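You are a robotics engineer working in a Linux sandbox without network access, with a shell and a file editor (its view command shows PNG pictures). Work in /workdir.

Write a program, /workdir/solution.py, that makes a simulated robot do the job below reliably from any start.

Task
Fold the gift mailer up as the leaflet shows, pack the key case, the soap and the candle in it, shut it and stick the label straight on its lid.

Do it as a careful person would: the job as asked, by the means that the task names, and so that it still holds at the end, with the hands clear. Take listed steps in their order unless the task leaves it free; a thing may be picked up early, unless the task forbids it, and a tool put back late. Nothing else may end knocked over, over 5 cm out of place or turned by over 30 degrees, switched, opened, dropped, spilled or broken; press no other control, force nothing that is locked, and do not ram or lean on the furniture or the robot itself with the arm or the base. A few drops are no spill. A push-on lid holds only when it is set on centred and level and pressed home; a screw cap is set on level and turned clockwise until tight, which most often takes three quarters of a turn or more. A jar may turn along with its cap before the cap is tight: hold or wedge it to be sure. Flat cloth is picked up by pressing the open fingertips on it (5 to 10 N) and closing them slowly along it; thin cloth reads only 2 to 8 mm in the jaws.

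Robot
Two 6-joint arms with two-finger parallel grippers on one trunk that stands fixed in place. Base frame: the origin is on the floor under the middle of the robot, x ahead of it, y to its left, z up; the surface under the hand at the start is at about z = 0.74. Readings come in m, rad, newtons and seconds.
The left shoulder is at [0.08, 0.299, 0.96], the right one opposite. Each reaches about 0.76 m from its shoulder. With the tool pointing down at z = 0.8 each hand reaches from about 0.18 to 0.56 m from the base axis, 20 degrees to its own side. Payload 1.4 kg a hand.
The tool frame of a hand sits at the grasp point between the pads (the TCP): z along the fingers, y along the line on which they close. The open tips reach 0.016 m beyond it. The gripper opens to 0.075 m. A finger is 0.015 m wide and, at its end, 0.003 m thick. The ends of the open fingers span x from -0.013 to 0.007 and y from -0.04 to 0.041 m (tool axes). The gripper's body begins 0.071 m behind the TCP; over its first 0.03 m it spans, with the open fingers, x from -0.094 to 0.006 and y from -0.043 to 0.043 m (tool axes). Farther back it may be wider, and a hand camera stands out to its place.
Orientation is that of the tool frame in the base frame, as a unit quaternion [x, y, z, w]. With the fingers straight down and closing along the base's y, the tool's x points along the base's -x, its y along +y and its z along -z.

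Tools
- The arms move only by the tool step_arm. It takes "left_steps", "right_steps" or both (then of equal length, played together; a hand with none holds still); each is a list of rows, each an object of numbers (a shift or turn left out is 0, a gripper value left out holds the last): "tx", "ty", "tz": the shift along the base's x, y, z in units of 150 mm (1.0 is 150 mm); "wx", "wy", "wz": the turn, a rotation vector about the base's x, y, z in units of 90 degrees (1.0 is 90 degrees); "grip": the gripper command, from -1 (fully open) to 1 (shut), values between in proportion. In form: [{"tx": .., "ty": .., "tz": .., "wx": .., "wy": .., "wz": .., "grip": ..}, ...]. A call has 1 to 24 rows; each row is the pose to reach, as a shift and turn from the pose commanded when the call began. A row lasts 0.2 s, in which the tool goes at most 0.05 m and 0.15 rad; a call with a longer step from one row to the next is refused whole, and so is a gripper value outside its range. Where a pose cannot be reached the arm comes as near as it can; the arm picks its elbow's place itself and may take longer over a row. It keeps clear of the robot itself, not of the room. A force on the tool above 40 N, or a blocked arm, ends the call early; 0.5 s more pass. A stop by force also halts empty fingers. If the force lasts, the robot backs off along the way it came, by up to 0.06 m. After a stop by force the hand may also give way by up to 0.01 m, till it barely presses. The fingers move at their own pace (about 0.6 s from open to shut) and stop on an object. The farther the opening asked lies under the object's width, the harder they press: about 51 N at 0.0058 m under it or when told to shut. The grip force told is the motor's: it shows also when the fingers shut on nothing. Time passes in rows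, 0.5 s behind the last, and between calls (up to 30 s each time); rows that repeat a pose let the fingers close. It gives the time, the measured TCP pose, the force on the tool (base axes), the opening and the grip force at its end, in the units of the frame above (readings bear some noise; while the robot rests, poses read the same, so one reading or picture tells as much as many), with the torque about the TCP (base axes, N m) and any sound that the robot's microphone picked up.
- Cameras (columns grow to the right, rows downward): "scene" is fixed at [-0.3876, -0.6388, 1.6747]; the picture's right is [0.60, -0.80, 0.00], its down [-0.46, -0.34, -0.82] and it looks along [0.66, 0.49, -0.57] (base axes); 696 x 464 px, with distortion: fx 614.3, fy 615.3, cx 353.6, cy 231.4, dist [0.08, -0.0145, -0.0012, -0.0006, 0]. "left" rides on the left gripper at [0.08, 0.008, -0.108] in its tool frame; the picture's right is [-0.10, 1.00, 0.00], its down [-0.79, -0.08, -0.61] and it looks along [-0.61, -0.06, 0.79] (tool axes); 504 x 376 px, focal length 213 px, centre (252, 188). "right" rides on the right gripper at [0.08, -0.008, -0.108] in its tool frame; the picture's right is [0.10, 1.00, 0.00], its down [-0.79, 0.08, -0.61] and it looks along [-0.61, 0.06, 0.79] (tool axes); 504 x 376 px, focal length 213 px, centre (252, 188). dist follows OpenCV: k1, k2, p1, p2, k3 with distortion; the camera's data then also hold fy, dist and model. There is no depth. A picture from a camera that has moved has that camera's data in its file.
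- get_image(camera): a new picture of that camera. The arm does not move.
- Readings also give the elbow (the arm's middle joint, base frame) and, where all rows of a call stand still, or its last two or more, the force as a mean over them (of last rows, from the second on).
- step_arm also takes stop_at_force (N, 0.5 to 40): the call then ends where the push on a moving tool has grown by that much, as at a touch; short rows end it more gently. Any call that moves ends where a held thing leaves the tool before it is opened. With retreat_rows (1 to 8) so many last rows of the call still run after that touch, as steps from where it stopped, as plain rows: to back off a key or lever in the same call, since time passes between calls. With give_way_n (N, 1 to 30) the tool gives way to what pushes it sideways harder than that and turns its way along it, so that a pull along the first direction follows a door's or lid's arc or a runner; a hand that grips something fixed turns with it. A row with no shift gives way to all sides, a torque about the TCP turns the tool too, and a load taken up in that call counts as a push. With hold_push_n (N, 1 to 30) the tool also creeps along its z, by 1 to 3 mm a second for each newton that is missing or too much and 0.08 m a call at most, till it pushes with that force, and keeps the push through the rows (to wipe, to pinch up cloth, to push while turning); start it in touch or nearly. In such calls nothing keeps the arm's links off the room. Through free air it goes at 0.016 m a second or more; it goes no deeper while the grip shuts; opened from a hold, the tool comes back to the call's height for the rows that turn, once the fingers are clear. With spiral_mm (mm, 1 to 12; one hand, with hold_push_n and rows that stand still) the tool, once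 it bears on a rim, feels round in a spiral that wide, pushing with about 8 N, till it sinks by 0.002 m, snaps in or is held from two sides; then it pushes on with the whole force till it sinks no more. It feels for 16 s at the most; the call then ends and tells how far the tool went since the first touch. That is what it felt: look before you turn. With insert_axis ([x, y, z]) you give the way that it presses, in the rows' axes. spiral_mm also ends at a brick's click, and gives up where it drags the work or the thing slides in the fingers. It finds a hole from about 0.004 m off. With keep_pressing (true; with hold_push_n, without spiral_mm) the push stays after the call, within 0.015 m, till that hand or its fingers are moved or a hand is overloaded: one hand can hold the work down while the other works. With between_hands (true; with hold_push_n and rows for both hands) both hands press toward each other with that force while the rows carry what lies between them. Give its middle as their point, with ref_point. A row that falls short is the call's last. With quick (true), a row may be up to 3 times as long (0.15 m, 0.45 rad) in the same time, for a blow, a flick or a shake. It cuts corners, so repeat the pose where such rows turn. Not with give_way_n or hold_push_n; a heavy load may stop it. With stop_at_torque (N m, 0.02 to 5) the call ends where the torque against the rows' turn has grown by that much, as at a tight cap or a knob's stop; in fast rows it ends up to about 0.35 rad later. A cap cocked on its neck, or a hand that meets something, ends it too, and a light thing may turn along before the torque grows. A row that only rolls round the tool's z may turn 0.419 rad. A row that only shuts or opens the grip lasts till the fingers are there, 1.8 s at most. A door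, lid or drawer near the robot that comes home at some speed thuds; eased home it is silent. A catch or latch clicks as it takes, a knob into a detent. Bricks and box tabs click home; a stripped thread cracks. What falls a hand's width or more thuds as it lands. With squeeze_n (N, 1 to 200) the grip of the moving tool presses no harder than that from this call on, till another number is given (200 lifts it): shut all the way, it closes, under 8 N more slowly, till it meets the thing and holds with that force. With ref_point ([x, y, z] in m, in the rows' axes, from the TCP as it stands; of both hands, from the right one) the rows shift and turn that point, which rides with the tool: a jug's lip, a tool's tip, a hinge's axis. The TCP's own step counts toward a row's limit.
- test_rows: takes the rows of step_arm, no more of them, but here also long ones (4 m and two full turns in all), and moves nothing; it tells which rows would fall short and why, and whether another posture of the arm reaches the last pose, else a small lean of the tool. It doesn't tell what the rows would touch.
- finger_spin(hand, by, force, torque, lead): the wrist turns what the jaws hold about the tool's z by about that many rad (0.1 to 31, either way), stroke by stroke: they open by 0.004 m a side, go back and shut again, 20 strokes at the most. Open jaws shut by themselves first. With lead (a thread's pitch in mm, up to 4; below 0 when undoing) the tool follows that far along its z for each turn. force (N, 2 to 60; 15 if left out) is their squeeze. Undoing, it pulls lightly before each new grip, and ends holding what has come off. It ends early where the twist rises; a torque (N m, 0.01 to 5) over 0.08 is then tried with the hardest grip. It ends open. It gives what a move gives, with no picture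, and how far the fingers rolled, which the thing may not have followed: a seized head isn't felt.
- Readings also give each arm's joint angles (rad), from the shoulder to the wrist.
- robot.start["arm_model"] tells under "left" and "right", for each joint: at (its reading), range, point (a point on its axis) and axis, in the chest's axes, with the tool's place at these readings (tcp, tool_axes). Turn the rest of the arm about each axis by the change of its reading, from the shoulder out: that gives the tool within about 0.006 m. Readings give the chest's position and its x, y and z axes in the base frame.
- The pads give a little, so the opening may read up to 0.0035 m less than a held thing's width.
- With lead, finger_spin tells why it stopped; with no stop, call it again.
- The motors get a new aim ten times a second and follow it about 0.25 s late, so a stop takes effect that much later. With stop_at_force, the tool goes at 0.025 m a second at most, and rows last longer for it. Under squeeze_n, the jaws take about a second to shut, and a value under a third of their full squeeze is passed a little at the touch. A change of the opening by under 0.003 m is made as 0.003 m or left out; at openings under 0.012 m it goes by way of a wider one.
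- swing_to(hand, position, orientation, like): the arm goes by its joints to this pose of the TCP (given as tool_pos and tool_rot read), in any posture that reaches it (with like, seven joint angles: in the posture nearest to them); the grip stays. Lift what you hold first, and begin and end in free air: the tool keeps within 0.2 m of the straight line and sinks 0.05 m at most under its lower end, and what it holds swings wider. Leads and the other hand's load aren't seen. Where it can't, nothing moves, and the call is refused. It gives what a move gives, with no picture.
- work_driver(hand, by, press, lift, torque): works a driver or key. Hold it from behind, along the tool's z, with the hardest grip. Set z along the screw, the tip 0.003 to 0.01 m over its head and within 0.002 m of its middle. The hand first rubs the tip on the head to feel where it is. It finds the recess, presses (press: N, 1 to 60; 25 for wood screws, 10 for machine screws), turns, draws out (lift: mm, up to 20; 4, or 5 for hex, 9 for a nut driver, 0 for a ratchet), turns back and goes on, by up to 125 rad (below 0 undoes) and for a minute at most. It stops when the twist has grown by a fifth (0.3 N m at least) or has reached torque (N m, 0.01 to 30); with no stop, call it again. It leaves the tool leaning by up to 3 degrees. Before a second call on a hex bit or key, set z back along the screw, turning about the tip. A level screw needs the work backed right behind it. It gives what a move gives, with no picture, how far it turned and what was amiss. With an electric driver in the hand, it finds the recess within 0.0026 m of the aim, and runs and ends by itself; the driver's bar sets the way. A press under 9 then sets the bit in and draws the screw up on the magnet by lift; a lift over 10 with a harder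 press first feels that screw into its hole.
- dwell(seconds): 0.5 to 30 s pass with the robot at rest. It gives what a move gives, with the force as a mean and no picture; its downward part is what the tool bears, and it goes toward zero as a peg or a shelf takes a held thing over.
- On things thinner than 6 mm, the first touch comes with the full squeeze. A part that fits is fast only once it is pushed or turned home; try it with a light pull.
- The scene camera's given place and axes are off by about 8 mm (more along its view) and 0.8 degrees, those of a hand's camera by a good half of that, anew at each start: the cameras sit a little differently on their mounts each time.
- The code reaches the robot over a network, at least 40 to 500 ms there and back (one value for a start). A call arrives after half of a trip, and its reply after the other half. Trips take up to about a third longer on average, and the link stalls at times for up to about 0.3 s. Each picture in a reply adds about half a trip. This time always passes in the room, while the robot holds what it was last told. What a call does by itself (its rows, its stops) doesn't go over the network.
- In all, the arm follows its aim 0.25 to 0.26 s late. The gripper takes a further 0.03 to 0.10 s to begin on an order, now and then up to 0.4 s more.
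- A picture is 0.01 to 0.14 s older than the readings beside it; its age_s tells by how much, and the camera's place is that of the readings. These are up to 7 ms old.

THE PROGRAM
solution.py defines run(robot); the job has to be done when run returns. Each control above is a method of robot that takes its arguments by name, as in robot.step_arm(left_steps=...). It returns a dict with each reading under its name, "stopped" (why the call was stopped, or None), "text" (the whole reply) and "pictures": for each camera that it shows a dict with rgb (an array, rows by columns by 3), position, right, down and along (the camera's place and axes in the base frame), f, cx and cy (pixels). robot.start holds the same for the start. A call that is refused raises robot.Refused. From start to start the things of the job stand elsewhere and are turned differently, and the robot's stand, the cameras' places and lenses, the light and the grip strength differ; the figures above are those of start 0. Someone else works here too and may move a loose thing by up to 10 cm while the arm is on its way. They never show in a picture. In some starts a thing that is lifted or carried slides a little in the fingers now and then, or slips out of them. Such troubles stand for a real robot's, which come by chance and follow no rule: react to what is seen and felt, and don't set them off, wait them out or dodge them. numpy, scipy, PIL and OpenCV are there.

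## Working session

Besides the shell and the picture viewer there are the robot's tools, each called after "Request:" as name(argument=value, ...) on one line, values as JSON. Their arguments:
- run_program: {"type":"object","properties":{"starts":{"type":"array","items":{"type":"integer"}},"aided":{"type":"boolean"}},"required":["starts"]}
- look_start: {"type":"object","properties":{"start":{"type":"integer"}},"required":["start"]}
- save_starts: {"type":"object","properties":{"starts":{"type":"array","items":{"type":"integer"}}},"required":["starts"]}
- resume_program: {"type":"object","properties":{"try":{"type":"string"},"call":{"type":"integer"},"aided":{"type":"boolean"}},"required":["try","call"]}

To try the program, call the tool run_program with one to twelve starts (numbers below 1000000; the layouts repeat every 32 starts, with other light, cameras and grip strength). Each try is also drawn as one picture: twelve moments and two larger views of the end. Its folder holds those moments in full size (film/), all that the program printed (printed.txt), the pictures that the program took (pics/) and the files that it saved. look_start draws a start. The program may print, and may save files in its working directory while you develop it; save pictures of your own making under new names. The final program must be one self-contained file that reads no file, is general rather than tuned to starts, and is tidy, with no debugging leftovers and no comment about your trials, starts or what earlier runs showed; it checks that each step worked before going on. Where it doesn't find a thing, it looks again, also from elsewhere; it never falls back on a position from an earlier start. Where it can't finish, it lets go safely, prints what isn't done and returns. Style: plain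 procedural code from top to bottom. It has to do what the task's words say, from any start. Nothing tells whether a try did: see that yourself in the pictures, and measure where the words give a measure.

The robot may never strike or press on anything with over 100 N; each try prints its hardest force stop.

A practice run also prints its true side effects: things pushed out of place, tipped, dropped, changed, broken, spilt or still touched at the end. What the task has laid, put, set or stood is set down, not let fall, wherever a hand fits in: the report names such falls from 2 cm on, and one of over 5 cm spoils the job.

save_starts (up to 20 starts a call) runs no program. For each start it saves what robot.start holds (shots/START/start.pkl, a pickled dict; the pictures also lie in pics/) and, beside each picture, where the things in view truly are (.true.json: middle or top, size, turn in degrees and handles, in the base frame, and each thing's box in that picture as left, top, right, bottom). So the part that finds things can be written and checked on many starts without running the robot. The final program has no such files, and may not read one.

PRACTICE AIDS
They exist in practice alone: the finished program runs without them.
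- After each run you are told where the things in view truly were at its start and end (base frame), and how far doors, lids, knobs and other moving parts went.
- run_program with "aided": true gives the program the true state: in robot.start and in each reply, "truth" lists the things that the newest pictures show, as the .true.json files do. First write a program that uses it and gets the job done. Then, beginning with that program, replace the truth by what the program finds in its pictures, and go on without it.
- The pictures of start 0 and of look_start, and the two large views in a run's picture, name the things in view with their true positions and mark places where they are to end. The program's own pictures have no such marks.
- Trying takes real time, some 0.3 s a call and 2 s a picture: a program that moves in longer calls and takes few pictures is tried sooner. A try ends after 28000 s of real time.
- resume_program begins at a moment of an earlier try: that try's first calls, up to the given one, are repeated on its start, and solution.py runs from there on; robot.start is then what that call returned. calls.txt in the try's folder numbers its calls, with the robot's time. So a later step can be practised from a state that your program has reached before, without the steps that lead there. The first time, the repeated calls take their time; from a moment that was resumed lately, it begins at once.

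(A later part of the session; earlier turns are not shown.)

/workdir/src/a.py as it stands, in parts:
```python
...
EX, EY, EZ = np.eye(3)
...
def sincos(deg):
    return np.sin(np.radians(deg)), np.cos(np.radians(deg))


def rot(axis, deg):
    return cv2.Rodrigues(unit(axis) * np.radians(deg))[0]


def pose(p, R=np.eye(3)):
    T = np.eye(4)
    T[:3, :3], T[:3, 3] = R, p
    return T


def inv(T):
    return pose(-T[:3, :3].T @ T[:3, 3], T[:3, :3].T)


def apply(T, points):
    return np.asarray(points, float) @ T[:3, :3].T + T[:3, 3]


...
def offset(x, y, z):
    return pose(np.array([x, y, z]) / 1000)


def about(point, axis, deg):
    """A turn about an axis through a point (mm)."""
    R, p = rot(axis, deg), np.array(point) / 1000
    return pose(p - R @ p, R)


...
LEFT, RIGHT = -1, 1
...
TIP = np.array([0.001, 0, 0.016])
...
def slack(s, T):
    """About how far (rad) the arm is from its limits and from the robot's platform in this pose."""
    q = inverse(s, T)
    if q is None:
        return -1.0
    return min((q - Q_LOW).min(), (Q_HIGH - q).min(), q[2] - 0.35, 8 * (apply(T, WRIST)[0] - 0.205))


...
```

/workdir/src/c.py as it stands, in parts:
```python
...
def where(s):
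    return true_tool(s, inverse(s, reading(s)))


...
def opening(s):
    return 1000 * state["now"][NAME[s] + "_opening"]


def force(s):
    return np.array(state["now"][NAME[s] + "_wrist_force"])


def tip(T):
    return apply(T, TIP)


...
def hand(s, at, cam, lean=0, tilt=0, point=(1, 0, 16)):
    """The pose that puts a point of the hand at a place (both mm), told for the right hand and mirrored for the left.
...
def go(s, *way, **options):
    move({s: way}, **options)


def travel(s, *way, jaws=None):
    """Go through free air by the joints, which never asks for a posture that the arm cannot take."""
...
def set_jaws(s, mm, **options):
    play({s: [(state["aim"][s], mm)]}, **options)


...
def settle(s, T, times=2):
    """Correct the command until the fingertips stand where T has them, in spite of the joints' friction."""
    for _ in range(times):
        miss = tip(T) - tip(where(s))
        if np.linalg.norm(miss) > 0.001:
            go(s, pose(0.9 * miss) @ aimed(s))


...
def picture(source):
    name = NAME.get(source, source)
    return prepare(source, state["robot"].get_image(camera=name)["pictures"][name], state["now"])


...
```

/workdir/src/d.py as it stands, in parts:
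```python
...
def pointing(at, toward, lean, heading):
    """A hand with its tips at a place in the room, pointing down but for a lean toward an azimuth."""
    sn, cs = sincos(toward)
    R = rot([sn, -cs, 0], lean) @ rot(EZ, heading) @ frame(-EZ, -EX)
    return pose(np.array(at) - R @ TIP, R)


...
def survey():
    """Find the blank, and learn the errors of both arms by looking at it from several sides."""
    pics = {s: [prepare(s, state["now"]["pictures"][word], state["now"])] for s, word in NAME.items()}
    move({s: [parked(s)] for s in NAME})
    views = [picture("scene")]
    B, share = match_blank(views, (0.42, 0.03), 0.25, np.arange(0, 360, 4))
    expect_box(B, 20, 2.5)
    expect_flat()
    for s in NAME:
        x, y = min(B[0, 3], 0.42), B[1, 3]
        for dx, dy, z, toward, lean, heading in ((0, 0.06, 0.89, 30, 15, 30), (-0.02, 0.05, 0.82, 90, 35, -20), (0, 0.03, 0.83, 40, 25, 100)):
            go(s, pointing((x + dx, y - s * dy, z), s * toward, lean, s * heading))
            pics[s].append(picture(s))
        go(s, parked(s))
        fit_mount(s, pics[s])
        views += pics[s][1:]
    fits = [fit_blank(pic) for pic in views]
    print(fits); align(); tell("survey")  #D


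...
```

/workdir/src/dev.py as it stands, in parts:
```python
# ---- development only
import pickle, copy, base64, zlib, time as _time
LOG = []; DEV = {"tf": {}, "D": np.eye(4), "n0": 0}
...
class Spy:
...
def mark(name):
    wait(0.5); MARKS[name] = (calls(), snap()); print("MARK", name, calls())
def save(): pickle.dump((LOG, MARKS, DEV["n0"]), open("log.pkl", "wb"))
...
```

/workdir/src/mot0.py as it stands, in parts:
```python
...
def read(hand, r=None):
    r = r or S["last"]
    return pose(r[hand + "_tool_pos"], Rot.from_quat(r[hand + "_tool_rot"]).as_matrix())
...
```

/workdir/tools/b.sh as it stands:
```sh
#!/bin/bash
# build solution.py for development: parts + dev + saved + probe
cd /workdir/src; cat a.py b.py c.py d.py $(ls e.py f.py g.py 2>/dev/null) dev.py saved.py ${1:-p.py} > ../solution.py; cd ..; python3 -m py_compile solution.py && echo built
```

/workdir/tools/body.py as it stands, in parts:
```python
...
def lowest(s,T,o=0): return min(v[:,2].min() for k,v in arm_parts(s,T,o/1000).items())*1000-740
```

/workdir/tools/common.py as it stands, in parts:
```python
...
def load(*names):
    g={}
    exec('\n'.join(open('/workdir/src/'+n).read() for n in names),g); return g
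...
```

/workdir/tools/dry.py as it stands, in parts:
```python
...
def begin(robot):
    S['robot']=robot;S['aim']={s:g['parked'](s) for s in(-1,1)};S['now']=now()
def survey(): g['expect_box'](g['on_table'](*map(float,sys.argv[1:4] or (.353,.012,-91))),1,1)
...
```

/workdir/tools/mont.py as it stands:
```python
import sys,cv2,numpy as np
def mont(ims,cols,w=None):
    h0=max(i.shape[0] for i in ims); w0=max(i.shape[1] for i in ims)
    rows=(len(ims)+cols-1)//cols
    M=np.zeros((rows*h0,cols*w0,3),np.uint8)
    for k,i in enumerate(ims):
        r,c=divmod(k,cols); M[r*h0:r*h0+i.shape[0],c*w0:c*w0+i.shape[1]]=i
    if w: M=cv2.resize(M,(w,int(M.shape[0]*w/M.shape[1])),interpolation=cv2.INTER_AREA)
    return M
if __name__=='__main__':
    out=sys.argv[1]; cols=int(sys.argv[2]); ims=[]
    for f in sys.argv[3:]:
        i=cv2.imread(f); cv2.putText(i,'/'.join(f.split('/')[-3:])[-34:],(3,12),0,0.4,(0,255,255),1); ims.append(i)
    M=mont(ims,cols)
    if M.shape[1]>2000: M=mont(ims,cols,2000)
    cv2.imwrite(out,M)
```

```bash
cd /workdir; cat > tmp/l1.py <<'E'
import sys; sys.path.insert(0,'/workdir/tools')
from body import *
TH=pickle.load(open('tmp/TH.pkl','rb'))
def gp(alpha,beta,c):
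    z=rot(EZ,beta)@EY; y=c*EZ; R=np.column_stack([np.cross(y,z),y,z])
    return about((0,8,0),-EX,alpha)@pose(np.array([0,0.008,0])-R@TIP,R)
for s in range(32):
    t=TH[s];t=t if isinstance(t,dict) else {k['name']:k for k in t};L=t['label']
    E=pose(L['centre'],rot(EZ,L['yaw']))@offset(0,-45,0)
    o=f"{s:2d} r={np.hypot(E[0,3]-.06,E[1,3]+.3):.2f} d={L['yaw']+90:3.0f} "
    for beta in (-90,-60,-30,0,30,60,90):
        best=None
        for alpha in range(0,75,5):
            for c in (1,-1):
                T=E@gp(alpha,beta,c)
                if slack(RIGHT,T)>0.08 and lowest(RIGHT,T,0.02*1000)>8: best=best or f"{alpha:2d}{'+-'[c<0]}"
        o+=' '+(best or ' . ')
    o+='  L:'
    for beta in (-90,-60,-30):
        best=None
        for alpha in range(0,75,5):
            for c in (1,-1):
                T=E@gp(alpha,beta,c)
                if slack(LEFT,T)>0.08 and lowest(LEFT,T,20)>8: best=best or f"{alpha:2d}{'+-'[c<0]}"
        o+=' '+(best or ' . ')
    print(o)
E
python3 tmp/l1.py
```

```text
 0 r=0.41 d= 34   .  40+ 25+ 10+ 15+  .   .   L:  .   .   . 
 1 r=0.19 d=-22   .  35- 45- 70-  .   .   .   L:  0+  0- 70+
 2 r=0.47 d=-27   .   .   5- 15- 15+  5+  .   L:  .   .   . 
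 3 r=0.41 d= 30   .  40+ 20+  5+ 25+  .   .   L:  .   .   . 
 4 r=0.41 d=-28   .   .  10- 10- 25- 35+  .   L:  0+  0+  0+
 5 r=0.41 d= -6   .   5- 20- 20+ 10+ 15+  .   L:  .   .   . 
 6 r=0.20 d=-26   .   .  45-  .   .   .   .   L:  0-  5- 70+
 7 r=0.29 d=-24   .   .  10- 20- 50- 35+  .   L:  0+  0+  0-
 8 r=0.33 d=-22   .   .  10- 15- 35+ 30+  .   L:  0+  0+  0+
 9 r=0.19 d=-15   .  35- 60-  .   .   .   .   L:  0+  0-  . 
10 r=0.36 d=-12   .  15- 20- 30+ 15+ 15+  .   L:  .   0+  0-
11 r=0.46 d=-33   .   .   5- 10- 20- 20+  0+  L:  .   .   0+
12 r=0.41 d=-23   .   .   5- 15- 25+ 15+  .   L:  .   0+  0+
13 r=0.30 d=-25   .  50- 10- 25- 45+ 20+  .   L:  0+  0+  0+
14 r=0.39 d= 24   .  25- 30+ 15+ 10+  .   .   L:  0+  0-  . 
15 r=0.37 d=-29   .   .  10- 10- 30- 40+  .   L:  0+  0+  0+
16 r=0.28 d=  0   .  15- 30- 45+ 15+ 30+  .   L:  0+  0+ 15-
17 r=0.34 d= -5   .  15- 20- 30+ 20+ 15+  .   L:  0+  0+  0-
18 r=0.44 d=  2   .  10- 20- 15+  5+  .   .   L:  .   .   . 
19 r=0.35 d= 31   .  30- 30+ 15+ 10+  .   .   L:  0+  0+  0-
20 r=0.29 d=-22   .  30- 10- 40- 50+ 15+  .   L:  0+  0+  0-
21 r=0.37 d= 14   .  20- 30+ 20+  5+  .   .   L:  0+  0- 10-
22 r=0.36 d= -9   .  10- 25- 25+ 10+ 25+  .   L:  .   .   . 
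23 r=0.32 d= 16   .  15- 25- 30+ 10+ 25+  .   L:  0+  0+  0-
24 r=0.28 d= 29   .  55- 55+ 30+ 15+  .   .   L:  0-  .   . 
25 r=0.17 d=  1   .   .   .   .   .  70+  .   L:  0-  .   . 
26 r=0.37 d=  4   .  15- 30+ 20+  5+  .   .   L:  .   .   . 
27 r=0.44 d= -4   .   5- 15- 20+ 10+ 15+  .   L:  .   .   . 
28 r=0.32 d=-39   .   .  10- 10- 40- 45+  .   L:  .   0+  0+
29 r=0.37 d= 33   .  30- 30+ 15+ 10+  .   .   L:  0+  0+  5-
30 r=0.34 d=  3   .  20- 30- 20+  5+  .   .   L:  .   .   . 
31 r=0.45 d= 37   .  30- 20+  5+ 15+  .   .   L:  .   .   . 
```

```bash
cd /workdir; sed -i 's/ls e.py f.py g.py/ls e.py f.py g.py h.py/' tools/b.sh; cat > src/p.py <<'E'
def lab():
    k = {k["name"]: k for k in DEV.get("truth", [])}.get("label")
    return k
def lt(tag, E):
    k = lab()
    print(tag, None if k is None else (np.round(1000 * apply(inv(E) @ DEV["D"], k["centre"])), k["yaw"], k["tilt"], k["foot_top_z"]), np.round(1000 * apply(inv(E), tip(where(RIGHT)))), np.round(force(RIGHT)), "%.1f" % opening(RIGHT))
def run(robot):
  try:
    begin(Spy(robot)); survey()
    travel(RIGHT, pointing((0.42, -0.33, 0.98), 0, 5, 0)); picture("scene"); picture(RIGHT)
    k = lab(); print(k)
    E = DEV["D"] @ pose(k["centre"], rot(EZ, k["yaw"])) @ offset(0, -45, 0)
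    alpha = {-90: 45, -88: 20, -105: 70, -114: 60}[round(k["yaw"])]
    g = 12
    sn, cs = sincos(alpha)
    def at(y, z, gap, cam, lean, a=alpha):
        k = 1 if cam == 0 else -1
        return E @ hand(RIGHT, (0, y, z), cam, lean, -k * (90 - a), (1, k * gap / 2, 16)), gap
    cam, lean = max([(c, l) for c in (0, 180) for l in (0, 15, -15, 30, -30)], key=lambda o: min(0.15, slack(RIGHT, at(-12, -12, 60, *o)[0])) - abs(o[1]) / 1000)
    print(cam, lean, slack(RIGHT, at(-12, -12, 60, cam, lean)[0]))
    mark("seen")
    A = lambda y, z, gap, a=alpha: at(y, z, gap, cam, lean, a)
    travel(RIGHT, A(-12, 50, 60)[0], jaws=60); picture(RIGHT)
    go(RIGHT, A(-12, -g * sn - 3, 60), A(g * cs, -g * sn - 3, 60), step=10); settle(RIGHT, A(g * cs, -g * sn - 3, 60)[0]); picture(RIGHT); lt("under", E)
    go(RIGHT, A(g * cs, -g * sn, 60), A(g, 1, 60), step=3); picture(RIGHT); lt("up", E)
    go(RIGHT, A(g, 1, 0), step=3); set_jaws(RIGHT, 0); picture(RIGHT); lt("shut", E)
    for y, z in ((10, 8), (10, 20), (15, 35), (20, 55), (20, 90)):
        go(RIGHT, A(y, z, 0), step=4); lt("peel", E)
        if z in (20, 90): picture(RIGHT)
    picture("scene"); mark("held")
  finally: save()
E
tools/b.sh
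```

```text
built
```

Request:
run_program(starts=[16,18,9,7], aided=true)

```text
start 16: the program crashed; ended at 51 s after 24 calls; force stops 1, the hardest at 61 N; side effects: gift label feed is still touched; picture: runs/055_start16/film.png
truly, at the start (base frame, m): gift mailer middle [0.463, -0.096, 0.741], turned 30.0 degrees; key case middle [0.395, 0.369, 0.748], turned 85.0 degrees; gift mailer inside top [0.461, -0.093, 0.743], turned 30.0 degrees; soap middle [0.601, 0.339, 0.748], turned 111.0 degrees; candle middle [0.446, 0.258, 0.749], turned -54.0 degrees; label middle [0.383, -0.355, 0.815], turned -90.0 degrees; gift mailer left back ear middle [0.327, -0.078, 0.741], turned to 0.0 degrees (shut 90.0, open 0.0); gift mailer tuck flap middle [0.336, 0.121, 0.741], turned to -0.0 degrees (shut 90.0, open 0.0); gift mailer left wall top middle [0.324, -0.177, 0.741], turned to -0.0 degrees (shut 90.0, open 0.0); gift mailer left outer wall middle [0.357, -0.158, 0.741], turned to -0.0 degrees (shut 90.0, open 0.0); gift mailer left inner wall middle [0.292, -0.196, 0.741], turned to -0.0 degrees (shut 90.0, open 0.0); gift mailer lid middle [0.377, 0.051, 0.741], turned to -0.0 degrees (shut 90.0, open 0.0); gift mailer left lid wing middle [0.289, -0.001, 0.741], turned to 0.0 degrees (shut 90.0, open 0.0); gift mailer right lid wing middle [0.465, 0.102, 0.741], turned to 0.0 degrees (shut 90.0, open 0.0); gift mailer left front ear middle [0.413, -0.223, 0.741], turned to -0.0 degrees (shut 90.0, open 0.0); gift mailer back wall middle [0.419, -0.022, 0.741], turned to -0.0 degrees (shut 90.0, open 0.0)
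truly, at the end (base frame, m): gift mailer middle [0.463, -0.096, 0.741], turned 30.0 degrees; key case middle [0.395, 0.369, 0.748], turned 85.0 degrees; gift mailer inside top [0.461, -0.093, 0.743], turned 30.0 degrees; soap middle [0.601, 0.339, 0.748], turned 111.0 degrees; candle middle [0.446, 0.258, 0.749], turned -54.0 degrees; label middle [0.383, -0.355, 0.815], turned -90.0 degrees; label feeder middle [0.421, -0.355, 0.777], turned -90.0 degrees; gift mailer left front ear middle [0.413, -0.223, 0.741], turned to -0.0 degrees (shut 90.0, open 0.0); gift mailer left inner wall middle [0.292, -0.196, 0.741], turned to -0.0 degrees (shut 90.0, open 0.0); gift mailer left wall top middle [0.324, -0.177, 0.741], turned to -0.0 degrees (shut 90.0, open 0.0); gift mailer left outer wall middle [0.357, -0.158, 0.741], turned to -0.0 degrees (shut 90.0, open 0.0); gift mailer front wall middle [0.506, -0.17, 0.741], turned to 0.0 degrees (shut 90.0, open 0.0); gift mailer left back ear middle [0.327, -0.078, 0.741], turned to 0.0 degrees (shut 90.0, open 0.0); gift mailer right front ear middle [0.599, -0.115, 0.741], turned to -0.0 degrees (shut 90.0, open 0.0); gift mailer back wall middle [0.419, -0.022, 0.741], turned to -0.0 degrees (shut 90.0, open 0.0); gift mailer left lid wing middle [0.289, -0.001, 0.741], turned to 0.0 degrees (shut 90.0, open 0.0)
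truly, parts that move: gift mailer left back ear turns from 90 (shut) to 0 (open) degrees: 0 at the start, 0 to 0 on the way, 0 at the end; gift mailer tuck flap turns from 90 (shut) to 0 (open) degrees: -0 at the start, -0 to -0 on the way, -0 at the end; gift mailer left wall top turns from 90 (shut) to 0 (open) degrees: -0 at the start, -0 to -0 on the way, -0 at the end; gift mailer left outer wall turns from 90 (shut) to 0 (open) degrees: -0 at the start, -0 to -0 on the way, -0 at the end; gift mailer left inner wall turns from 90 (shut) to 0 (open) degrees: -0 at the start, -0 to -0 on the way, -0 at the end; gift mailer lid turns from 90 (shut) to 0 (open) degrees: -0 at the start, -0 to -0 on the way, -0 at the end; gift mailer left lid wing turns from 90 (shut) to 0 (open) degrees: 0 at the start, 0 to 0 on the way, 0 at the end; gift mailer right lid wing turns from 90 (shut) to 0 (open) degrees: 0 at the start, 0 to 0 on the way, 0 at the end
solution.py:1350: UserWarning: Optimal rotation is not uniquely or poorly defined for the given sets of vectors.
  R = Rotation.align_vectors(B - B.mean(0), A - A.mean(0))[0].as_matrix()
[np.True_, np.True_, np.True_, np.True_, np.True_, np.True_, np.True_]
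survey [-0 0 -0|0 0 0] 
{'name': 'label', 'centre': [0.383, -0.355, 0.815], 'size': [0.06, 0.09, 0.0], 'yaw': -90.0, 'tilt': 0, 'foot_top_z': [0.814, 0.816]}
0 -30 0.04897789170288913
MARK seen 20
STOP 24 stopped in row 4 (right hand): the force on the tool passed 
Traceback (most recent call last):
  File "solution.py", line 1394, in run
    go(RIGHT, A(-12, -g * sn - 3, 60), A(g * cs, -g * sn - 3, 60), step=10); settle(RIGHT, A(g * cs, -g * sn - 3, 60)[0]); picture(RIGHT); lt("under", E)
    ~~^^^^^^^^^^^^^^^^^^^^^^^^^^^^^^^^^^^^^^^^^^^^^^^^^^^^^^^^^^^^^^^^^^^^^
  File "solution.py", line 634, in go
    move({s: way}, **options)
    ~~~~^^^^^^^^^^^^^^^^^^^^^
  File "solution.py", line 630, in move
    play(paths, **options)
    ~~~~^^^^^^^^^^^^^^^^^^
  File "solution.py", line 610, in play
    raise Trouble(reply["stopped"])
<run_path>.Trouble: stopped in row 4 (right hand): the force on the tool passed its limit at 61 N (the readings are from after the stop); the commanded pose is now the measured one

start 18: the program crashed; ended at 40 s after 20 calls; force stops 0; side effects: none; picture: runs/055_start18/film.png
truly, at the start (base frame, m): gift mailer middle [0.457, -0.085, 0.741], turned -44.0 degrees; key case middle [0.525, 0.188, 0.748], turned -87.0 degrees; gift mailer inside top [0.46, -0.082, 0.743], turned -44.0 degrees; soap middle [0.395, 0.202, 0.748], turned -121.0 degrees; candle middle [0.408, 0.318, 0.749], turned 171.0 degrees; label middle [0.521, -0.437, 0.815], turned -88.0 degrees; gift mailer left inner wall middle [0.315, 0.053, 0.741], turned to -0.0 degrees (shut 90.0, open 0.0); gift mailer left wall top middle [0.342, 0.027, 0.741], turned to -0.0 degrees (shut 90.0, open 0.0); gift mailer left back ear middle [0.439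, 0.051, 0.741], turned to 0.0 degrees (shut 90.0, open 0.0); gift mailer left lid wing middle [0.502, 0.108, 0.741], turned to 0.0 degrees (shut 90.0, open 0.0); gift mailer left outer wall middle [0.369, 0.001, 0.741], turned to -0.0 degrees (shut 90.0, open 0.0); label feeder middle [0.558, -0.435, 0.777], turned -88.0 degrees; gift mailer left front ear middle [0.321, -0.07, 0.741], turned to -0.0 degrees (shut 90.0, open 0.0); gift mailer back wall middle [0.517, -0.024, 0.741], turned to -0.0 degrees (shut 90.0, open 0.0); gift mailer lid middle [0.576, 0.037, 0.741], turned to -0.0 degrees (shut 90.0, open 0.0); gift mailer tuck flap middle [0.632, 0.094, 0.741], turned to -0.0 degrees (shut 90.0, open 0.0)
truly, at the end (base frame, m): gift mailer middle [0.457, -0.085, 0.741], turned -44.0 degrees; key case middle [0.525, 0.188, 0.748], turned -87.0 degrees; gift mailer inside top [0.46, -0.082, 0.743], turned -44.0 degrees; candle middle [0.408, 0.318, 0.749], turned 171.0 degrees; label middle [0.521, -0.437, 0.815], turned -88.0 degrees; label feeder middle [0.558, -0.435, 0.777], turned -88.0 degrees; gift mailer right front ear middle [0.475, -0.221, 0.741], turned to -0.0 degrees (shut 90.0, open 0.0); gift mailer front wall middle [0.397, -0.146, 0.741], turned to 0.0 degrees (shut 90.0, open 0.0); gift mailer right wall top middle [0.572, -0.198, 0.741], turned to -0.0 degrees (shut 90.0, open 0.0); gift mailer right outer wall middle [0.545, -0.171, 0.741], turned to -0.0 degrees (shut 90.0, open 0.0); gift mailer right inner wall middle [0.598, -0.224, 0.741], turned to -0.0 degrees (shut 90.0, open 0.0); gift mailer left front ear middle [0.321, -0.07, 0.741], turned to -0.0 degrees (shut 90.0, open 0.0); gift mailer right back ear middle [0.593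, -0.1, 0.741], turned to 0.0 degrees (shut 90.0, open 0.0); gift mailer back wall middle [0.517, -0.024, 0.741], turned to -0.0 degrees (shut 90.0, open 0.0); gift mailer left outer wall middle [0.369, 0.001, 0.741], turned to -0.0 degrees (shut 90.0, open 0.0); gift mailer left wall top middle [0.342, 0.027, 0.741], turned to -0.0 degrees (shut 90.0, open 0.0)
truly, parts that move: gift mailer left inner wall turns from 90 (shut) to 0 (open) degrees: -0 at the start, -0 to -0 on the way, -0 at the end; gift mailer left wall top turns from 90 (shut) to 0 (open) degrees: -0 at the start, -0 to -0 on the way, -0 at the end; gift mailer left back ear turns from 90 (shut) to 0 (open) degrees: 0 at the start, 0 to 0 on the way, 0 at the end; gift mailer left lid wing turns from 90 (shut) to 0 (open) degrees: 0 at the start, 0 to 0 on the way, 0 at the end; gift mailer left outer wall turns from 90 (shut) to 0 (open) degrees: -0 at the start, -0 to -0 on the way, -0 at the end; gift mailer left front ear turns from 90 (shut) to 0 (open) degrees: -0 at the start, -0 to -0 on the way, -0 at the end; gift mailer back wall turns from 90 (shut) to 0 (open) degrees: -0 at the start, -0 to -0 on the way, -0 at the end; gift mailer lid turns from 90 (shut) to 0 (open) degrees: -0 at the start, -0 to -0 on the way, -0 at the end
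[np.True_, np.True_, np.True_, np.True_, np.True_, np.True_, np.True_]
survey [0 -0 -0|-0 -0 0] 
{'name': 'label', 'centre': [0.521, -0.437, 0.815], 'size': [0.06, 0.09, 0.0], 'yaw': -88.0, 'tilt': 0, 'foot_top_z': [0.814, 0.816]}
0 0 -1.0
MARK seen 20
Traceback (most recent call last):
  File "solution.py", line 1393, in run
    travel(RIGHT, A(-12, 50, 60)[0], jaws=60); picture(RIGHT)
    ~~~~~~^^^^^^^^^^^^^^^^^^^^^^^^^^^^^^^^^^^
  File "solution.py", line 641, in travel
    goal = inverse(s, command_for(s, T))
                      ~~~~~~~~~~~^^^^^^
  File "solution.py", line 585, in command_for
    raise Trouble(f"the {NAME[s]} hand cannot reach {np.round(tip(T), 2)}")
<run_path>.Trouble: the right hand cannot reach [ 0.5 -0.4  0.8]

start 9: the program crashed; ended at 46 s after 23 calls; force stops 1, the hardest at 54 N; side effects: gift label is still touched; picture: runs/055_start9/film.png
truly, at the start (base frame, m): gift mailer middle [0.353, 0.012, 0.741], turned -91.0 degrees; key case middle [0.653, 0.314, 0.748], turned 112.0 degrees; gift mailer inside top [0.357, 0.012, 0.743], turned -91.0 degrees; soap middle [0.425, 0.365, 0.748], turned 13.0 degrees; candle middle [0.485, 0.252, 0.749], turned -59.0 degrees; label middle [0.29, -0.354, 0.815], turned -105.0 degrees; label feeder middle [0.327, -0.364, 0.777], turned -105.0 degrees; gift mailer left inner wall middle [0.359, 0.21, 0.741], turned to -0.0 degrees (shut 90.0, open 0.0); gift mailer left wall top middle [0.358, 0.173, 0.741], turned to -0.0 degrees (shut 90.0, open 0.0); gift mailer left outer wall middle [0.357, 0.135, 0.741], turned to -0.0 degrees (shut 90.0, open 0.0); gift mailer left front ear middle [0.272, 0.122, 0.741], turned to -0.0 degrees (shut 90.0, open 0.0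); gift mailer left back ear middle [0.441, 0.118, 0.741], turned to 0.0 degrees (shut 90.0, open 0.0); gift mailer front wall middle [0.268, 0.014, 0.741], turned to 0.0 degrees (shut 90.0, open 0.0); gift mailer left lid wing middle [0.526, 0.11, 0.741], turned to 0.0 degrees (shut 90.0, open 0.0); gift mailer back wall middle [0.44, 0.01, 0.741], turned to -0.0 degrees (shut 90.0, open 0.0); gift mailer right inner wall middle [0.348, -0.186, 0.741], turned to -0.0 degrees (shut 90.0, open 0.0)
truly, at the end (base frame, m): gift mailer middle [0.353, 0.012, 0.741], turned -91.0 degrees; key case middle [0.653, 0.314, 0.748], turned 112.0 degrees; gift mailer inside top [0.357, 0.012, 0.743], turned -91.0 degrees; soap middle [0.425, 0.365, 0.748], turned 13.0 degrees; candle middle [0.485, 0.252, 0.749], turned -59.0 degrees; label middle [0.29, -0.354, 0.816], turned -105.0 degrees; label feeder middle [0.327, -0.364, 0.777], turned -105.0 degrees; gift mailer right inner wall middle [0.348, -0.186, 0.741], turned to -0.0 degrees (shut 90.0, open 0.0); gift mailer right wall top middle [0.349, -0.149, 0.741], turned to -0.0 degrees (shut 90.0, open 0.0); gift mailer right outer wall middle [0.35, -0.111, 0.741], turned to -0.0 degrees (shut 90.0, open 0.0); gift mailer right front ear middle [0.266, -0.093, 0.741], turned to -0.0 degrees (shut 90.0, open 0.0); gift mailer right back ear middle [0.435, -0.098, 0.741], turned to 0.0 degrees (shut 90.0, open 0.0); gift mailer right lid wing middle [0.521, -0.094, 0.741], turned to 0.0 degrees (shut 90.0, open 0.0); gift mailer front wall middle [0.268, 0.014, 0.741], turned to 0.0 degrees (shut 90.0, open 0.0); gift mailer left inner wall middle [0.359, 0.21, 0.741], turned to -0.0 degrees (shut 90.0, open 0.0); gift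 mailer left wall top middle [0.358, 0.173, 0.741], turned to -0.0 degrees (shut 90.0, open 0.0)
truly, parts that move: gift mailer left inner wall turns from 90 (shut) to 0 (open) degrees: -0 at the start, -0 to -0 on the way, -0 at the end; gift mailer left wall top turns from 90 (shut) to 0 (open) degrees: -0 at the start, -0 to -0 on the way, -0 at the end; gift mailer left outer wall turns from 90 (shut) to 0 (open) degrees: -0 at the start, -0 to -0 on the way, -0 at the end; gift mailer left front ear turns from 90 (shut) to 0 (open) degrees: -0 at the start, -0 to -0 on the way, -0 at the end; gift mailer left back ear turns from 90 (shut) to 0 (open) degrees: 0 at the start, 0 to 0 on the way, 0 at the end; gift mailer front wall turns from 90 (shut) to 0 (open) degrees: 0 at the start, 0 to 0 on the way, 0 at the end; gift mailer left lid wing turns from 90 (shut) to 0 (open) degrees: 0 at the start, 0 to 0 on the way, 0 at the end; gift mailer back wall turns from 90 (shut) to 0 (open) degrees: -0 at the start, -0 to -0 on the way, -0 at the end
solution.py:1350: UserWarning: Optimal rotation is not uniquely or poorly defined for the given sets of vectors.
  R = Rotation.align_vectors(B - B.mean(0), A - A.mean(0))[0].as_matrix()
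[np.True_, np.True_, np.True_, np.True_, np.True_, np.True_, np.True_]
survey [0 0 -0|0 -0 -0] 
{'name': 'label', 'centre': [0.29, -0.354, 0.815], 'size': [0.06, 0.09, 0.0], 'yaw': -105.0, 'tilt': 0, 'foot_top_z': [0.814, 0.816]}
0 0 0.6137342758663193
MARK seen 20
STOP 23 stopped in row 7 (right hand): the force on the tool passed 
Traceback (most recent call last):
  File "solution.py", line 1394, in run
    go(RIGHT, A(-12, -g * sn - 3, 60), A(g * cs, -g * sn - 3, 60), step=10); settle(RIGHT, A(g * cs, -g * sn - 3, 60)[0]); picture(RIGHT); lt("under", E)
    ~~^^^^^^^^^^^^^^^^^^^^^^^^^^^^^^^^^^^^^^^^^^^^^^^^^^^^^^^^^^^^^^^^^^^^^
  File "solution.py", line 634, in go
    move({s: way}, **options)
    ~~~~^^^^^^^^^^^^^^^^^^^^^
  File "solution.py", line 630, in move
    play(paths, **options)
    ~~~~^^^^^^^^^^^^^^^^^^
  File "solution.py", line 610, in play
    raise Trouble(reply["stopped"])
<run_path>.Trouble: stopped in row 7 (right hand): the force on the tool passed its limit at 54 N (the readings are from after the stop); the commanded pose is now the measured one

start 7: the program crashed; ended at 54 s after 23 calls; force stops 1, the hardest at 40 N; side effects: gift label is still touched; picture: runs/055_start7/film.png
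truly, at the start (base frame, m): gift mailer middle [0.425, 0.04, 0.741], turned -83.0 degrees; key case middle [0.408, 0.523, 0.748], turned -42.0 degrees; gift mailer inside top [0.429, 0.04, 0.743], turned -83.0 degrees; soap middle [0.423, 0.375, 0.748], turned 59.0 degrees; candle middle [0.671, 0.258, 0.749], turned 16.0 degrees; label middle [0.389, -0.262, 0.815], turned -114.0 degrees; gift mailer right front ear middle [0.354, -0.077, 0.741], turned to -0.0 degrees (shut 90.0, open 0.0); gift mailer front wall middle [0.34, 0.029, 0.741], turned to 0.0 degrees (shut 90.0, open 0.0); gift mailer left inner wall middle [0.401, 0.236, 0.741], turned to -0.0 degrees (shut 90.0, open 0.0); gift mailer left wall top middle [0.405, 0.199, 0.741], turned to -0.0 degrees (shut 90.0, open 0.0); gift mailer right outer wall middle [0.44, -0.082, 0.741], turned to -0.0 degrees (shut 90.0, open 0.0); gift mailer right wall top middle [0.444, -0.12, 0.741], turned to -0.0 degrees (shut 90.0, open 0.0); gift mailer right inner wall middle [0.449, -0.157, 0.741], turned to -0.0 degrees (shut 90.0, open 0.0); gift mailer left outer wall middle [0.41, 0.162, 0.741], turned to -0.0 degrees (shut 90.0, open 0.0); gift mailer left front ear middle [0.328, 0.136, 0.741], turned to -0.0 degrees (shut 90.0, open 0.0); label feeder middle [0.424, -0.278, 0.777], turned -114.0 degrees
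truly, at the end (base frame, m): gift mailer middle [0.425, 0.04, 0.741], turned -83.0 degrees; key case middle [0.408, 0.523, 0.748], turned -42.0 degrees; gift mailer inside top [0.429, 0.04, 0.743], turned -83.0 degrees; soap middle [0.423, 0.375, 0.748], turned 59.0 degrees; candle middle [0.671, 0.258, 0.749], turned 16.0 degrees; label middle [0.389, -0.262, 0.816], turned -114.0 degrees; label feeder middle [0.424, -0.278, 0.777], turned -114.0 degrees; gift mailer right inner wall middle [0.449, -0.157, 0.741], turned to -0.0 degrees (shut 90.0, open 0.0); gift mailer right wall top middle [0.444, -0.12, 0.741], turned to -0.0 degrees (shut 90.0, open 0.0); gift mailer right front ear middle [0.354, -0.077, 0.741], turned to -0.0 degrees (shut 90.0, open 0.0); gift mailer right outer wall middle [0.44, -0.082, 0.741], turned to -0.0 degrees (shut 90.0, open 0.0); gift mailer right back ear middle [0.522, -0.057, 0.741], turned to 0.0 degrees (shut 90.0, open 0.0); gift mailer front wall middle [0.34, 0.029, 0.741], turned to 0.0 degrees (shut 90.0, open 0.0); gift mailer right lid wing middle [0.606, -0.041, 0.741], turned to 0.0 degrees (shut 90.0, open 0.0); gift mailer back wall middle [0.51, 0.05, 0.741], turned to -0.0 degrees (shut 90.0, open 0.0); gift mailer left inner wall middle [0.401, 0.236, 0.741], turned to -0.0 degrees (shut 90.0, open 0.0)
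truly, parts that move: gift mailer right front ear turns from 90 (shut) to 0 (open) degrees: -0 at the start, -0 to -0 on the way, -0 at the end; gift mailer front wall turns from 90 (shut) to 0 (open) degrees: 0 at the start, 0 to 0 on the way, 0 at the end; gift mailer left inner wall turns from 90 (shut) to 0 (open) degrees: -0 at the start, -0 to -0 on the way, -0 at the end; gift mailer left wall top turns from 90 (shut) to 0 (open) degrees: -0 at the start, -0 to -0 on the way, -0 at the end; gift mailer right outer wall turns from 90 (shut) to 0 (open) degrees: -0 at the start, -0 to -0 on the way, -0 at the end; gift mailer right wall top turns from 90 (shut) to 0 (open) degrees: -0 at the start, -0 to -0 on the way, -0 at the end; gift mailer right inner wall turns from 90 (shut) to 0 (open) degrees: -0 at the start, -0 to -0 on the way, -0 at the end; gift mailer left outer wall turns from 90 (shut) to 0 (open) degrees: -0 at the start, -0 to -0 on the way, -0 at the end
solution.py:1350: UserWarning: Optimal rotation is not uniquely or poorly defined for the given sets of vectors.
  R = Rotation.align_vectors(B - B.mean(0), A - A.mean(0))[0].as_matrix()
[np.True_, np.True_, np.True_, np.True_, np.True_, np.True_, np.True_]
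survey [0 0 -0|0 -0 -0] 
{'name': 'label', 'centre': [0.389, -0.262, 0.815], 'size': [0.06, 0.09, 0.0], 'yaw': -114.0, 'tilt': 0, 'foot_top_z': [0.814, 0.816]}
0 0 0.3000012639749525
MARK seen 20
STOP 23 stopped in row 7 (right hand): the force on the tool passed 
Traceback (most recent call last):
  File "solution.py", line 1394, in run
    go(RIGHT, A(-12, -g * sn - 3, 60), A(g * cs, -g * sn - 3, 60), step=10); settle(RIGHT, A(g * cs, -g * sn - 3, 60)[0]); picture(RIGHT); lt("under", E)
    ~~^^^^^^^^^^^^^^^^^^^^^^^^^^^^^^^^^^^^^^^^^^^^^^^^^^^^^^^^^^^^^^^^^^^^^
  File "solution.py", line 634, in go
    move({s: way}, **options)
    ~~~~^^^^^^^^^^^^^^^^^^^^^
  File "solution.py", line 630, in move
    play(paths, **options)
    ~~~~^^^^^^^^^^^^^^^^^^
  File "solution.py", line 610, in play
    raise Trouble(reply["stopped"])
<run_path>.Trouble: stopped in row 7 (right hand): the force on the tool passed its limit at 40 N (the readings are from after the stop); the commanded pose is now the measured one
```

```bash
cd /workdir; python3 - <<'E'
import sys,cv2,glob
sys.path.insert(0,'tools')
from mont import mont
ims=[]
for s in (16,9,7):
    f=sorted(glob.glob(f'runs/055_start{s}/pics/*_right.png'))[-1];ims.append(cv2.convertScaleAbs(cv2.imread(f),alpha=1.4))
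    f=sorted(glob.glob(f'runs/055_start{s}/film/*'));print(f[-3:]);im=cv2.imread(f[-1]);ims.append(cv2.resize(im,(504,376)))
cv2.imwrite('tmp/m.png',mont(ims,2))
E
```

```text
['runs/055_start16/film/09_42s.png', 'runs/055_start16/film/10_48s.png', 'runs/055_start16/film/11_51s.png']
['runs/055_start9/film/09_39s.png', 'runs/055_start9/film/10_46s.png', 'runs/055_start9/film/11_46s.png']
['runs/055_start7/film/09_45s.png', 'runs/055_start7/film/10_51s.png', 'runs/055_start7/film/11_54s.png']
```

View /workdir/tmp/m.png

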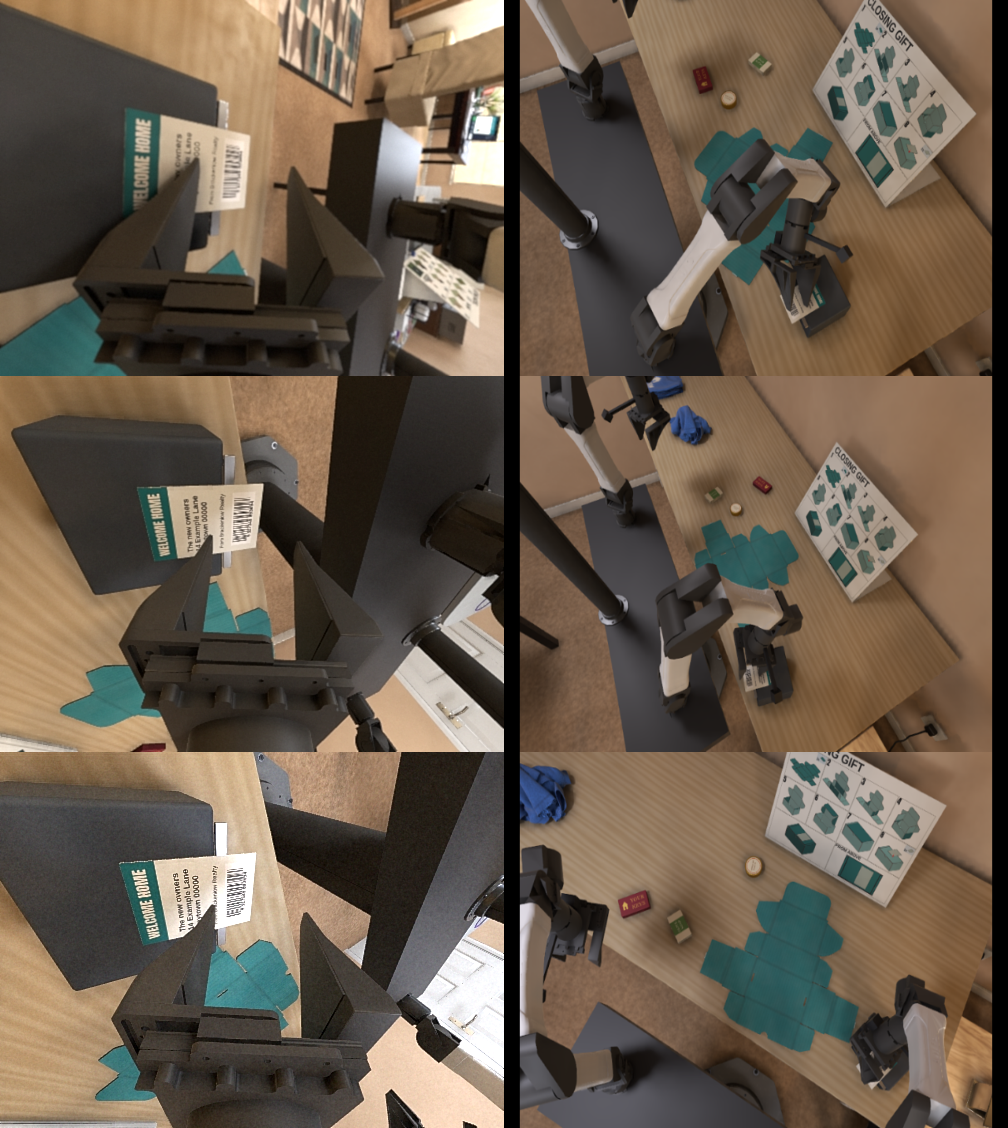

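```bash
cd /workdir; sed -i 's/lean, -k \* (90 - a)/lean, k * (90 - a)/' src/p.py; sed -i 's/^import pickle, copy, base64, zlib, time as _time/import pickle, copy, base64, zlib, warnings, time as _time; warnings.simplefilter("ignore")/' src/dev.py; sed -i 's/print(fits); align(); tell("survey")/print(sum(fits), end=" "); align(); tell("survey")/' src/d.py
python3 - <<'E'
import re
s=open('/workdir/src/dev.py').read()
s+='''def guarded(f):
    def run(robot):
        try: f(robot)
        except Exception as e:
            import traceback; print("FAILED", repr(e)[:150], [(k.name, k.lineno) for k in traceback.extract_tb(e.__traceback__)][1:5])
        finally: save()
    return run
'''
open('/workdir/src/dev.py','w').write(s)
s=open('/workdir/src/p.py').read()
s=s.replace('def run(robot):\n  try:','@guarded\ndef run(robot):').replace('  finally: save()\n','')
open('/workdir/src/p.py','w').write(s)
E
tools/b.sh
```

```text
built
```

Request:
run_program(starts=[16,9], aided=true)

```text
start 16: the program ran to its end; ended at 72 s after 40 calls; force stops 0; side effects: gift label is still touched; picture: runs/056_start16/film.png
truly, at the start (base frame, m): gift mailer middle [0.463, -0.096, 0.741], turned 30.0 degrees; key case middle [0.395, 0.369, 0.748], turned 85.0 degrees; gift mailer inside top [0.461, -0.093, 0.743], turned 30.0 degrees; soap middle [0.601, 0.339, 0.748], turned 111.0 degrees; candle middle [0.446, 0.258, 0.749], turned -54.0 degrees; label middle [0.383, -0.355, 0.815], turned -90.0 degrees; gift mailer left back ear middle [0.327, -0.078, 0.741], turned to 0.0 degrees (shut 90.0, open 0.0); gift mailer tuck flap middle [0.336, 0.121, 0.741], turned to -0.0 degrees (shut 90.0, open 0.0); gift mailer left wall top middle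 [0.324, -0.177, 0.741], turned to -0.0 degrees (shut 90.0, open 0.0); gift mailer left outer wall middle [0.357, -0.158, 0.741], turned to -0.0 degrees (shut 90.0, open 0.0); gift mailer left inner wall middle [0.292, -0.196, 0.741], turned to -0.0 degrees (shut 90.0, open 0.0); gift mailer lid middle [0.377, 0.051, 0.741], turned to -0.0 degrees (shut 90.0, open 0.0); gift mailer left lid wing middle [0.289, -0.001, 0.741], turned to 0.0 degrees (shut 90.0, open 0.0); gift mailer right lid wing middle [0.465, 0.102, 0.741], turned to 0.0 degrees (shut 90.0, open 0.0); gift mailer left front ear middle [0.413, -0.223, 0.741], turned to -0.0 degrees (shut 90.0, open 0.0); gift mailer back wall middle [0.419, -0.022, 0.741], turned to -0.0 degrees (shut 90.0, open 0.0)
truly, at the end (base frame, m): gift mailer middle [0.463, -0.096, 0.741], turned 30.0 degrees; key case middle [0.395, 0.369, 0.748], turned 85.0 degrees; gift mailer inside top [0.461, -0.093, 0.743], turned 30.0 degrees; soap middle [0.601, 0.339, 0.748], turned 111.0 degrees; candle middle [0.446, 0.258, 0.749], turned -54.0 degrees; label middle [0.377, -0.357, 0.884], turned -90.0 degrees; label feeder middle [0.421, -0.355, 0.777], turned -90.0 degrees; gift mailer left front ear middle [0.413, -0.223, 0.741], turned to -0.0 degrees (shut 90.0, open 0.0); gift mailer left inner wall middle [0.292, -0.196, 0.741], turned to -0.0 degrees (shut 90.0, open 0.0); gift mailer left wall top middle [0.324, -0.177, 0.741], turned to -0.0 degrees (shut 90.0, open 0.0); gift mailer left outer wall middle [0.357, -0.158, 0.741], turned to -0.0 degrees (shut 90.0, open 0.0); gift mailer front wall middle [0.506, -0.17, 0.741], turned to 0.0 degrees (shut 90.0, open 0.0); gift mailer left back ear middle [0.327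, -0.078, 0.741], turned to 0.0 degrees (shut 90.0, open 0.0); gift mailer back wall middle [0.419, -0.022, 0.741], turned to -0.0 degrees (shut 90.0, open 0.0); gift mailer right front ear middle [0.599, -0.115, 0.741], turned to -0.0 degrees (shut 90.0, open 0.0); gift mailer left lid wing middle [0.289, -0.001, 0.741], turned to 0.0 degrees (shut 90.0, open 0.0)
truly, parts that move: gift mailer left back ear turns from 90 (shut) to 0 (open) degrees: 0 at the start, 0 to 0 on the way, 0 at the end; gift mailer tuck flap turns from 90 (shut) to 0 (open) degrees: -0 at the start, -0 to -0 on the way, -0 at the end; gift mailer left wall top turns from 90 (shut) to 0 (open) degrees: -0 at the start, -0 to -0 on the way, -0 at the end; gift mailer left outer wall turns from 90 (shut) to 0 (open) degrees: -0 at the start, -0 to -0 on the way, -0 at the end; gift mailer left inner wall turns from 90 (shut) to 0 (open) degrees: -0 at the start, -0 to -0 on the way, -0 at the end; gift mailer lid turns from 90 (shut) to 0 (open) degrees: -0 at the start, -0 to -0 on the way, -0 at the end; gift mailer left lid wing turns from 90 (shut) to 0 (open) degrees: 0 at the start, 0 to 0 on the way, 0 at the end; gift mailer right lid wing turns from 90 (shut) to 0 (open) degrees: 0 at the start, 0 to 0 on the way, 0 at the end
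7 survey [-0 0 -0|0 0 0] 
{'name': 'label', 'centre': [0.383, -0.355, 0.815], 'size': [0.06, 0.09, 0.0], 'yaw': -90.0, 'tilt': 0, 'foot_top_z': [0.814, 0.816]}
180 -15 0.2163570427812278
MARK seen 20
under (array([-0., 45.,  0.]), -90.0, 0, [0.815, 0.816]) [-0. 30. 10.] [ 0.  1. -1.] 60.0
up (array([-0., 46.,  6.]), -90.0, 0, [0.815, 0.828]) [-0. 33. 22.] [-1.  1. -1.] 60.0
shut (array([-0., 49., 10.]), -90.0, 0, [0.815, 0.836]) [-0. 18.  7.] [ 1. -1.  2.] 0.3
peel (array([-1., 42., 11.]), -90.0, 1, [0.815, 0.837]) [-2. 12.  9.] [ 1.  1. -2.] 0.3
peel (array([-0., 39., 17.]), -90.0, 19, [0.815, 0.849]) [-1. 10. 20.] [ 1. -0. -1.] 0.3
peel (array([ 1., 42., 24.]), -90.0, 31, [0.815, 0.863]) [-1. 16. 35.] [ 0. -1. -2.] 0.3
peel (array([ 2., 39., 34.]), -90.0, 48, [0.815, 0.882]) [ 0. 20. 54.] [ 0. -1. -1.] 0.3
peel (array([ 1., 39., 69.]), -90.0, 51, [0.85, 0.918]) [-0. 20. 90.] [-2.  1. -2.] 0.3
MARK held 40

start 9: the program ran to its end; ended at 63 s after 38 calls; force stops 0; side effects: gift label is still touched; picture: runs/056_start9/film.png
truly, at the start (base frame, m): gift mailer middle [0.353, 0.012, 0.741], turned -91.0 degrees; key case middle [0.653, 0.314, 0.748], turned 112.0 degrees; gift mailer inside top [0.357, 0.012, 0.743], turned -91.0 degrees; soap middle [0.425, 0.365, 0.748], turned 13.0 degrees; candle middle [0.485, 0.252, 0.749], turned -59.0 degrees; label middle [0.29, -0.354, 0.815], turned -105.0 degrees; label feeder middle [0.327, -0.364, 0.777], turned -105.0 degrees; gift mailer left inner wall middle [0.359, 0.21, 0.741], turned to -0.0 degrees (shut 90.0, open 0.0); gift mailer left wall top middle [0.358, 0.173, 0.741], turned to -0.0 degrees (shut 90.0, open 0.0); gift mailer left outer wall middle [0.357, 0.135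, 0.741], turned to -0.0 degrees (shut 90.0, open 0.0); gift mailer left front ear middle [0.272, 0.122, 0.741], turned to -0.0 degrees (shut 90.0, open 0.0); gift mailer left back ear middle [0.441, 0.118, 0.741], turned to 0.0 degrees (shut 90.0, open 0.0); gift mailer front wall middle [0.268, 0.014, 0.741], turned to 0.0 degrees (shut 90.0, open 0.0); gift mailer left lid wing middle [0.526, 0.11, 0.741], turned to 0.0 degrees (shut 90.0, open 0.0); gift mailer back wall middle [0.44, 0.01, 0.741], turned to -0.0 degrees (shut 90.0, open 0.0); gift mailer right inner wall middle [0.348, -0.186, 0.741], turned to -0.0 degrees (shut 90.0, open 0.0)
truly, at the end (base frame, m): gift mailer middle [0.353, 0.012, 0.741], turned -91.0 degrees; key case middle [0.653, 0.314, 0.748], turned 112.0 degrees; gift mailer inside top [0.357, 0.012, 0.743], turned -91.0 degrees; soap middle [0.425, 0.365, 0.748], turned 13.0 degrees; candle middle [0.485, 0.252, 0.749], turned -59.0 degrees; label middle [0.27, -0.352, 0.882], turned -105.0 degrees; label feeder middle [0.327, -0.364, 0.777], turned -105.0 degrees; gift mailer right inner wall middle [0.348, -0.186, 0.741], turned to -0.0 degrees (shut 90.0, open 0.0); gift mailer right wall top middle [0.349, -0.149, 0.741], turned to -0.0 degrees (shut 90.0, open 0.0); gift mailer right outer wall middle [0.35, -0.111, 0.741], turned to -0.0 degrees (shut 90.0, open 0.0); gift mailer right front ear middle [0.266, -0.093, 0.741], turned to -0.0 degrees (shut 90.0, open 0.0); gift mailer right back ear middle [0.435, -0.098, 0.741], turned to 0.0 degrees (shut 90.0, open 0.0); gift mailer left inner wall middle [0.359, 0.21, 0.741], turned to -0.0 degrees (shut 90.0, open 0.0); gift mailer front wall middle [0.268, 0.014, 0.741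], turned to 0.0 degrees (shut 90.0, open 0.0); gift mailer right lid wing middle [0.521, -0.094, 0.741], turned to 0.0 degrees (shut 90.0, open 0.0); gift mailer left wall top middle [0.358, 0.173, 0.741], turned to -0.0 degrees (shut 90.0, open 0.0)
truly, parts that move: gift mailer left inner wall turns from 90 (shut) to 0 (open) degrees: -0 at the start, -0 to -0 on the way, -0 at the end; gift mailer left wall top turns from 90 (shut) to 0 (open) degrees: -0 at the start, -0 to -0 on the way, -0 at the end; gift mailer left outer wall turns from 90 (shut) to 0 (open) degrees: -0 at the start, -0 to -0 on the way, -0 at the end; gift mailer left front ear turns from 90 (shut) to 0 (open) degrees: -0 at the start, -0 to -0 on the way, -0 at the end; gift mailer left back ear turns from 90 (shut) to 0 (open) degrees: 0 at the start, 0 to 0 on the way, 0 at the end; gift mailer front wall turns from 90 (shut) to 0 (open) degrees: 0 at the start, 0 to 0 on the way, 0 at the end; gift mailer left lid wing turns from 90 (shut) to 0 (open) degrees: 0 at the start, 0 to 0 on the way, 0 at the end; gift mailer back wall turns from 90 (shut) to 0 (open) degrees: -0 at the start, -0 to -0 on the way, -0 at the end
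7 survey [0 0 -0|0 -0 -0] 
{'name': 'label', 'centre': [0.29, -0.354, 0.815], 'size': [0.06, 0.09, 0.0], 'yaw': -105.0, 'tilt': 0, 'foot_top_z': [0.814, 0.816]}
0 -15 0.20944003650779286
MARK seen 20
under (array([ 0., 45.,  0.]), -105.0, 0, [0.814, 0.816]) [ 0. 32. -4.] [-1.  0.  1.] 60.1
up (array([ 1., 46.,  7.]), -105.0, 0, [0.815, 0.83]) [ 1. 36. 10.] [-0.  0. -1.] 60.1
shut (array([-0., 53., 14.]), -104.0, 0, [0.815, 0.843]) [-1. 25.  7.] [ 4. -0.  4.] 0.3
peel (array([ 2., 39., 14.]), -104.0, 0, [0.815, 0.844]) [ 1. 12.  8.] [ 1. -0. -0.] 0.3
peel (array([ 3., 38., 20.]), -105.0, 21, [0.815, 0.855]) [ 1. 10. 19.] [ 0. -1. -1.] 0.3
peel (array([ 2., 39., 28.]), -105.0, 39, [0.815, 0.87]) [ 1. 15. 35.] [-1.  1. -1.] 0.3
peel (array([ 2., 37., 38.]), -105.0, 55, [0.815, 0.89]) [-0. 20. 55.] [ 0.  0. -1.] 0.3
peel (array([ 3., 25., 67.]), -105.0, 73, [0.839, 0.925]) [ 1. 18. 90.] [ 1.  0. -1.] 0.3
MARK held 38
```

```bash
cd /workdir; python3 - <<'E'
import sys,cv2,glob
sys.path.insert(0,'tools')
from mont import mont
ims=[]
for s in (16,9):
    for f in sorted(glob.glob(f'runs/056_start{s}/pics/*_right.png'))[-6:]:
        ims.append(cv2.convertScaleAbs(cv2.imread(f),alpha=1.3)[40:320,90:430])
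cv2.imwrite('tmp/m.png',mont(ims,3))
E
```

```text
(no output)
```

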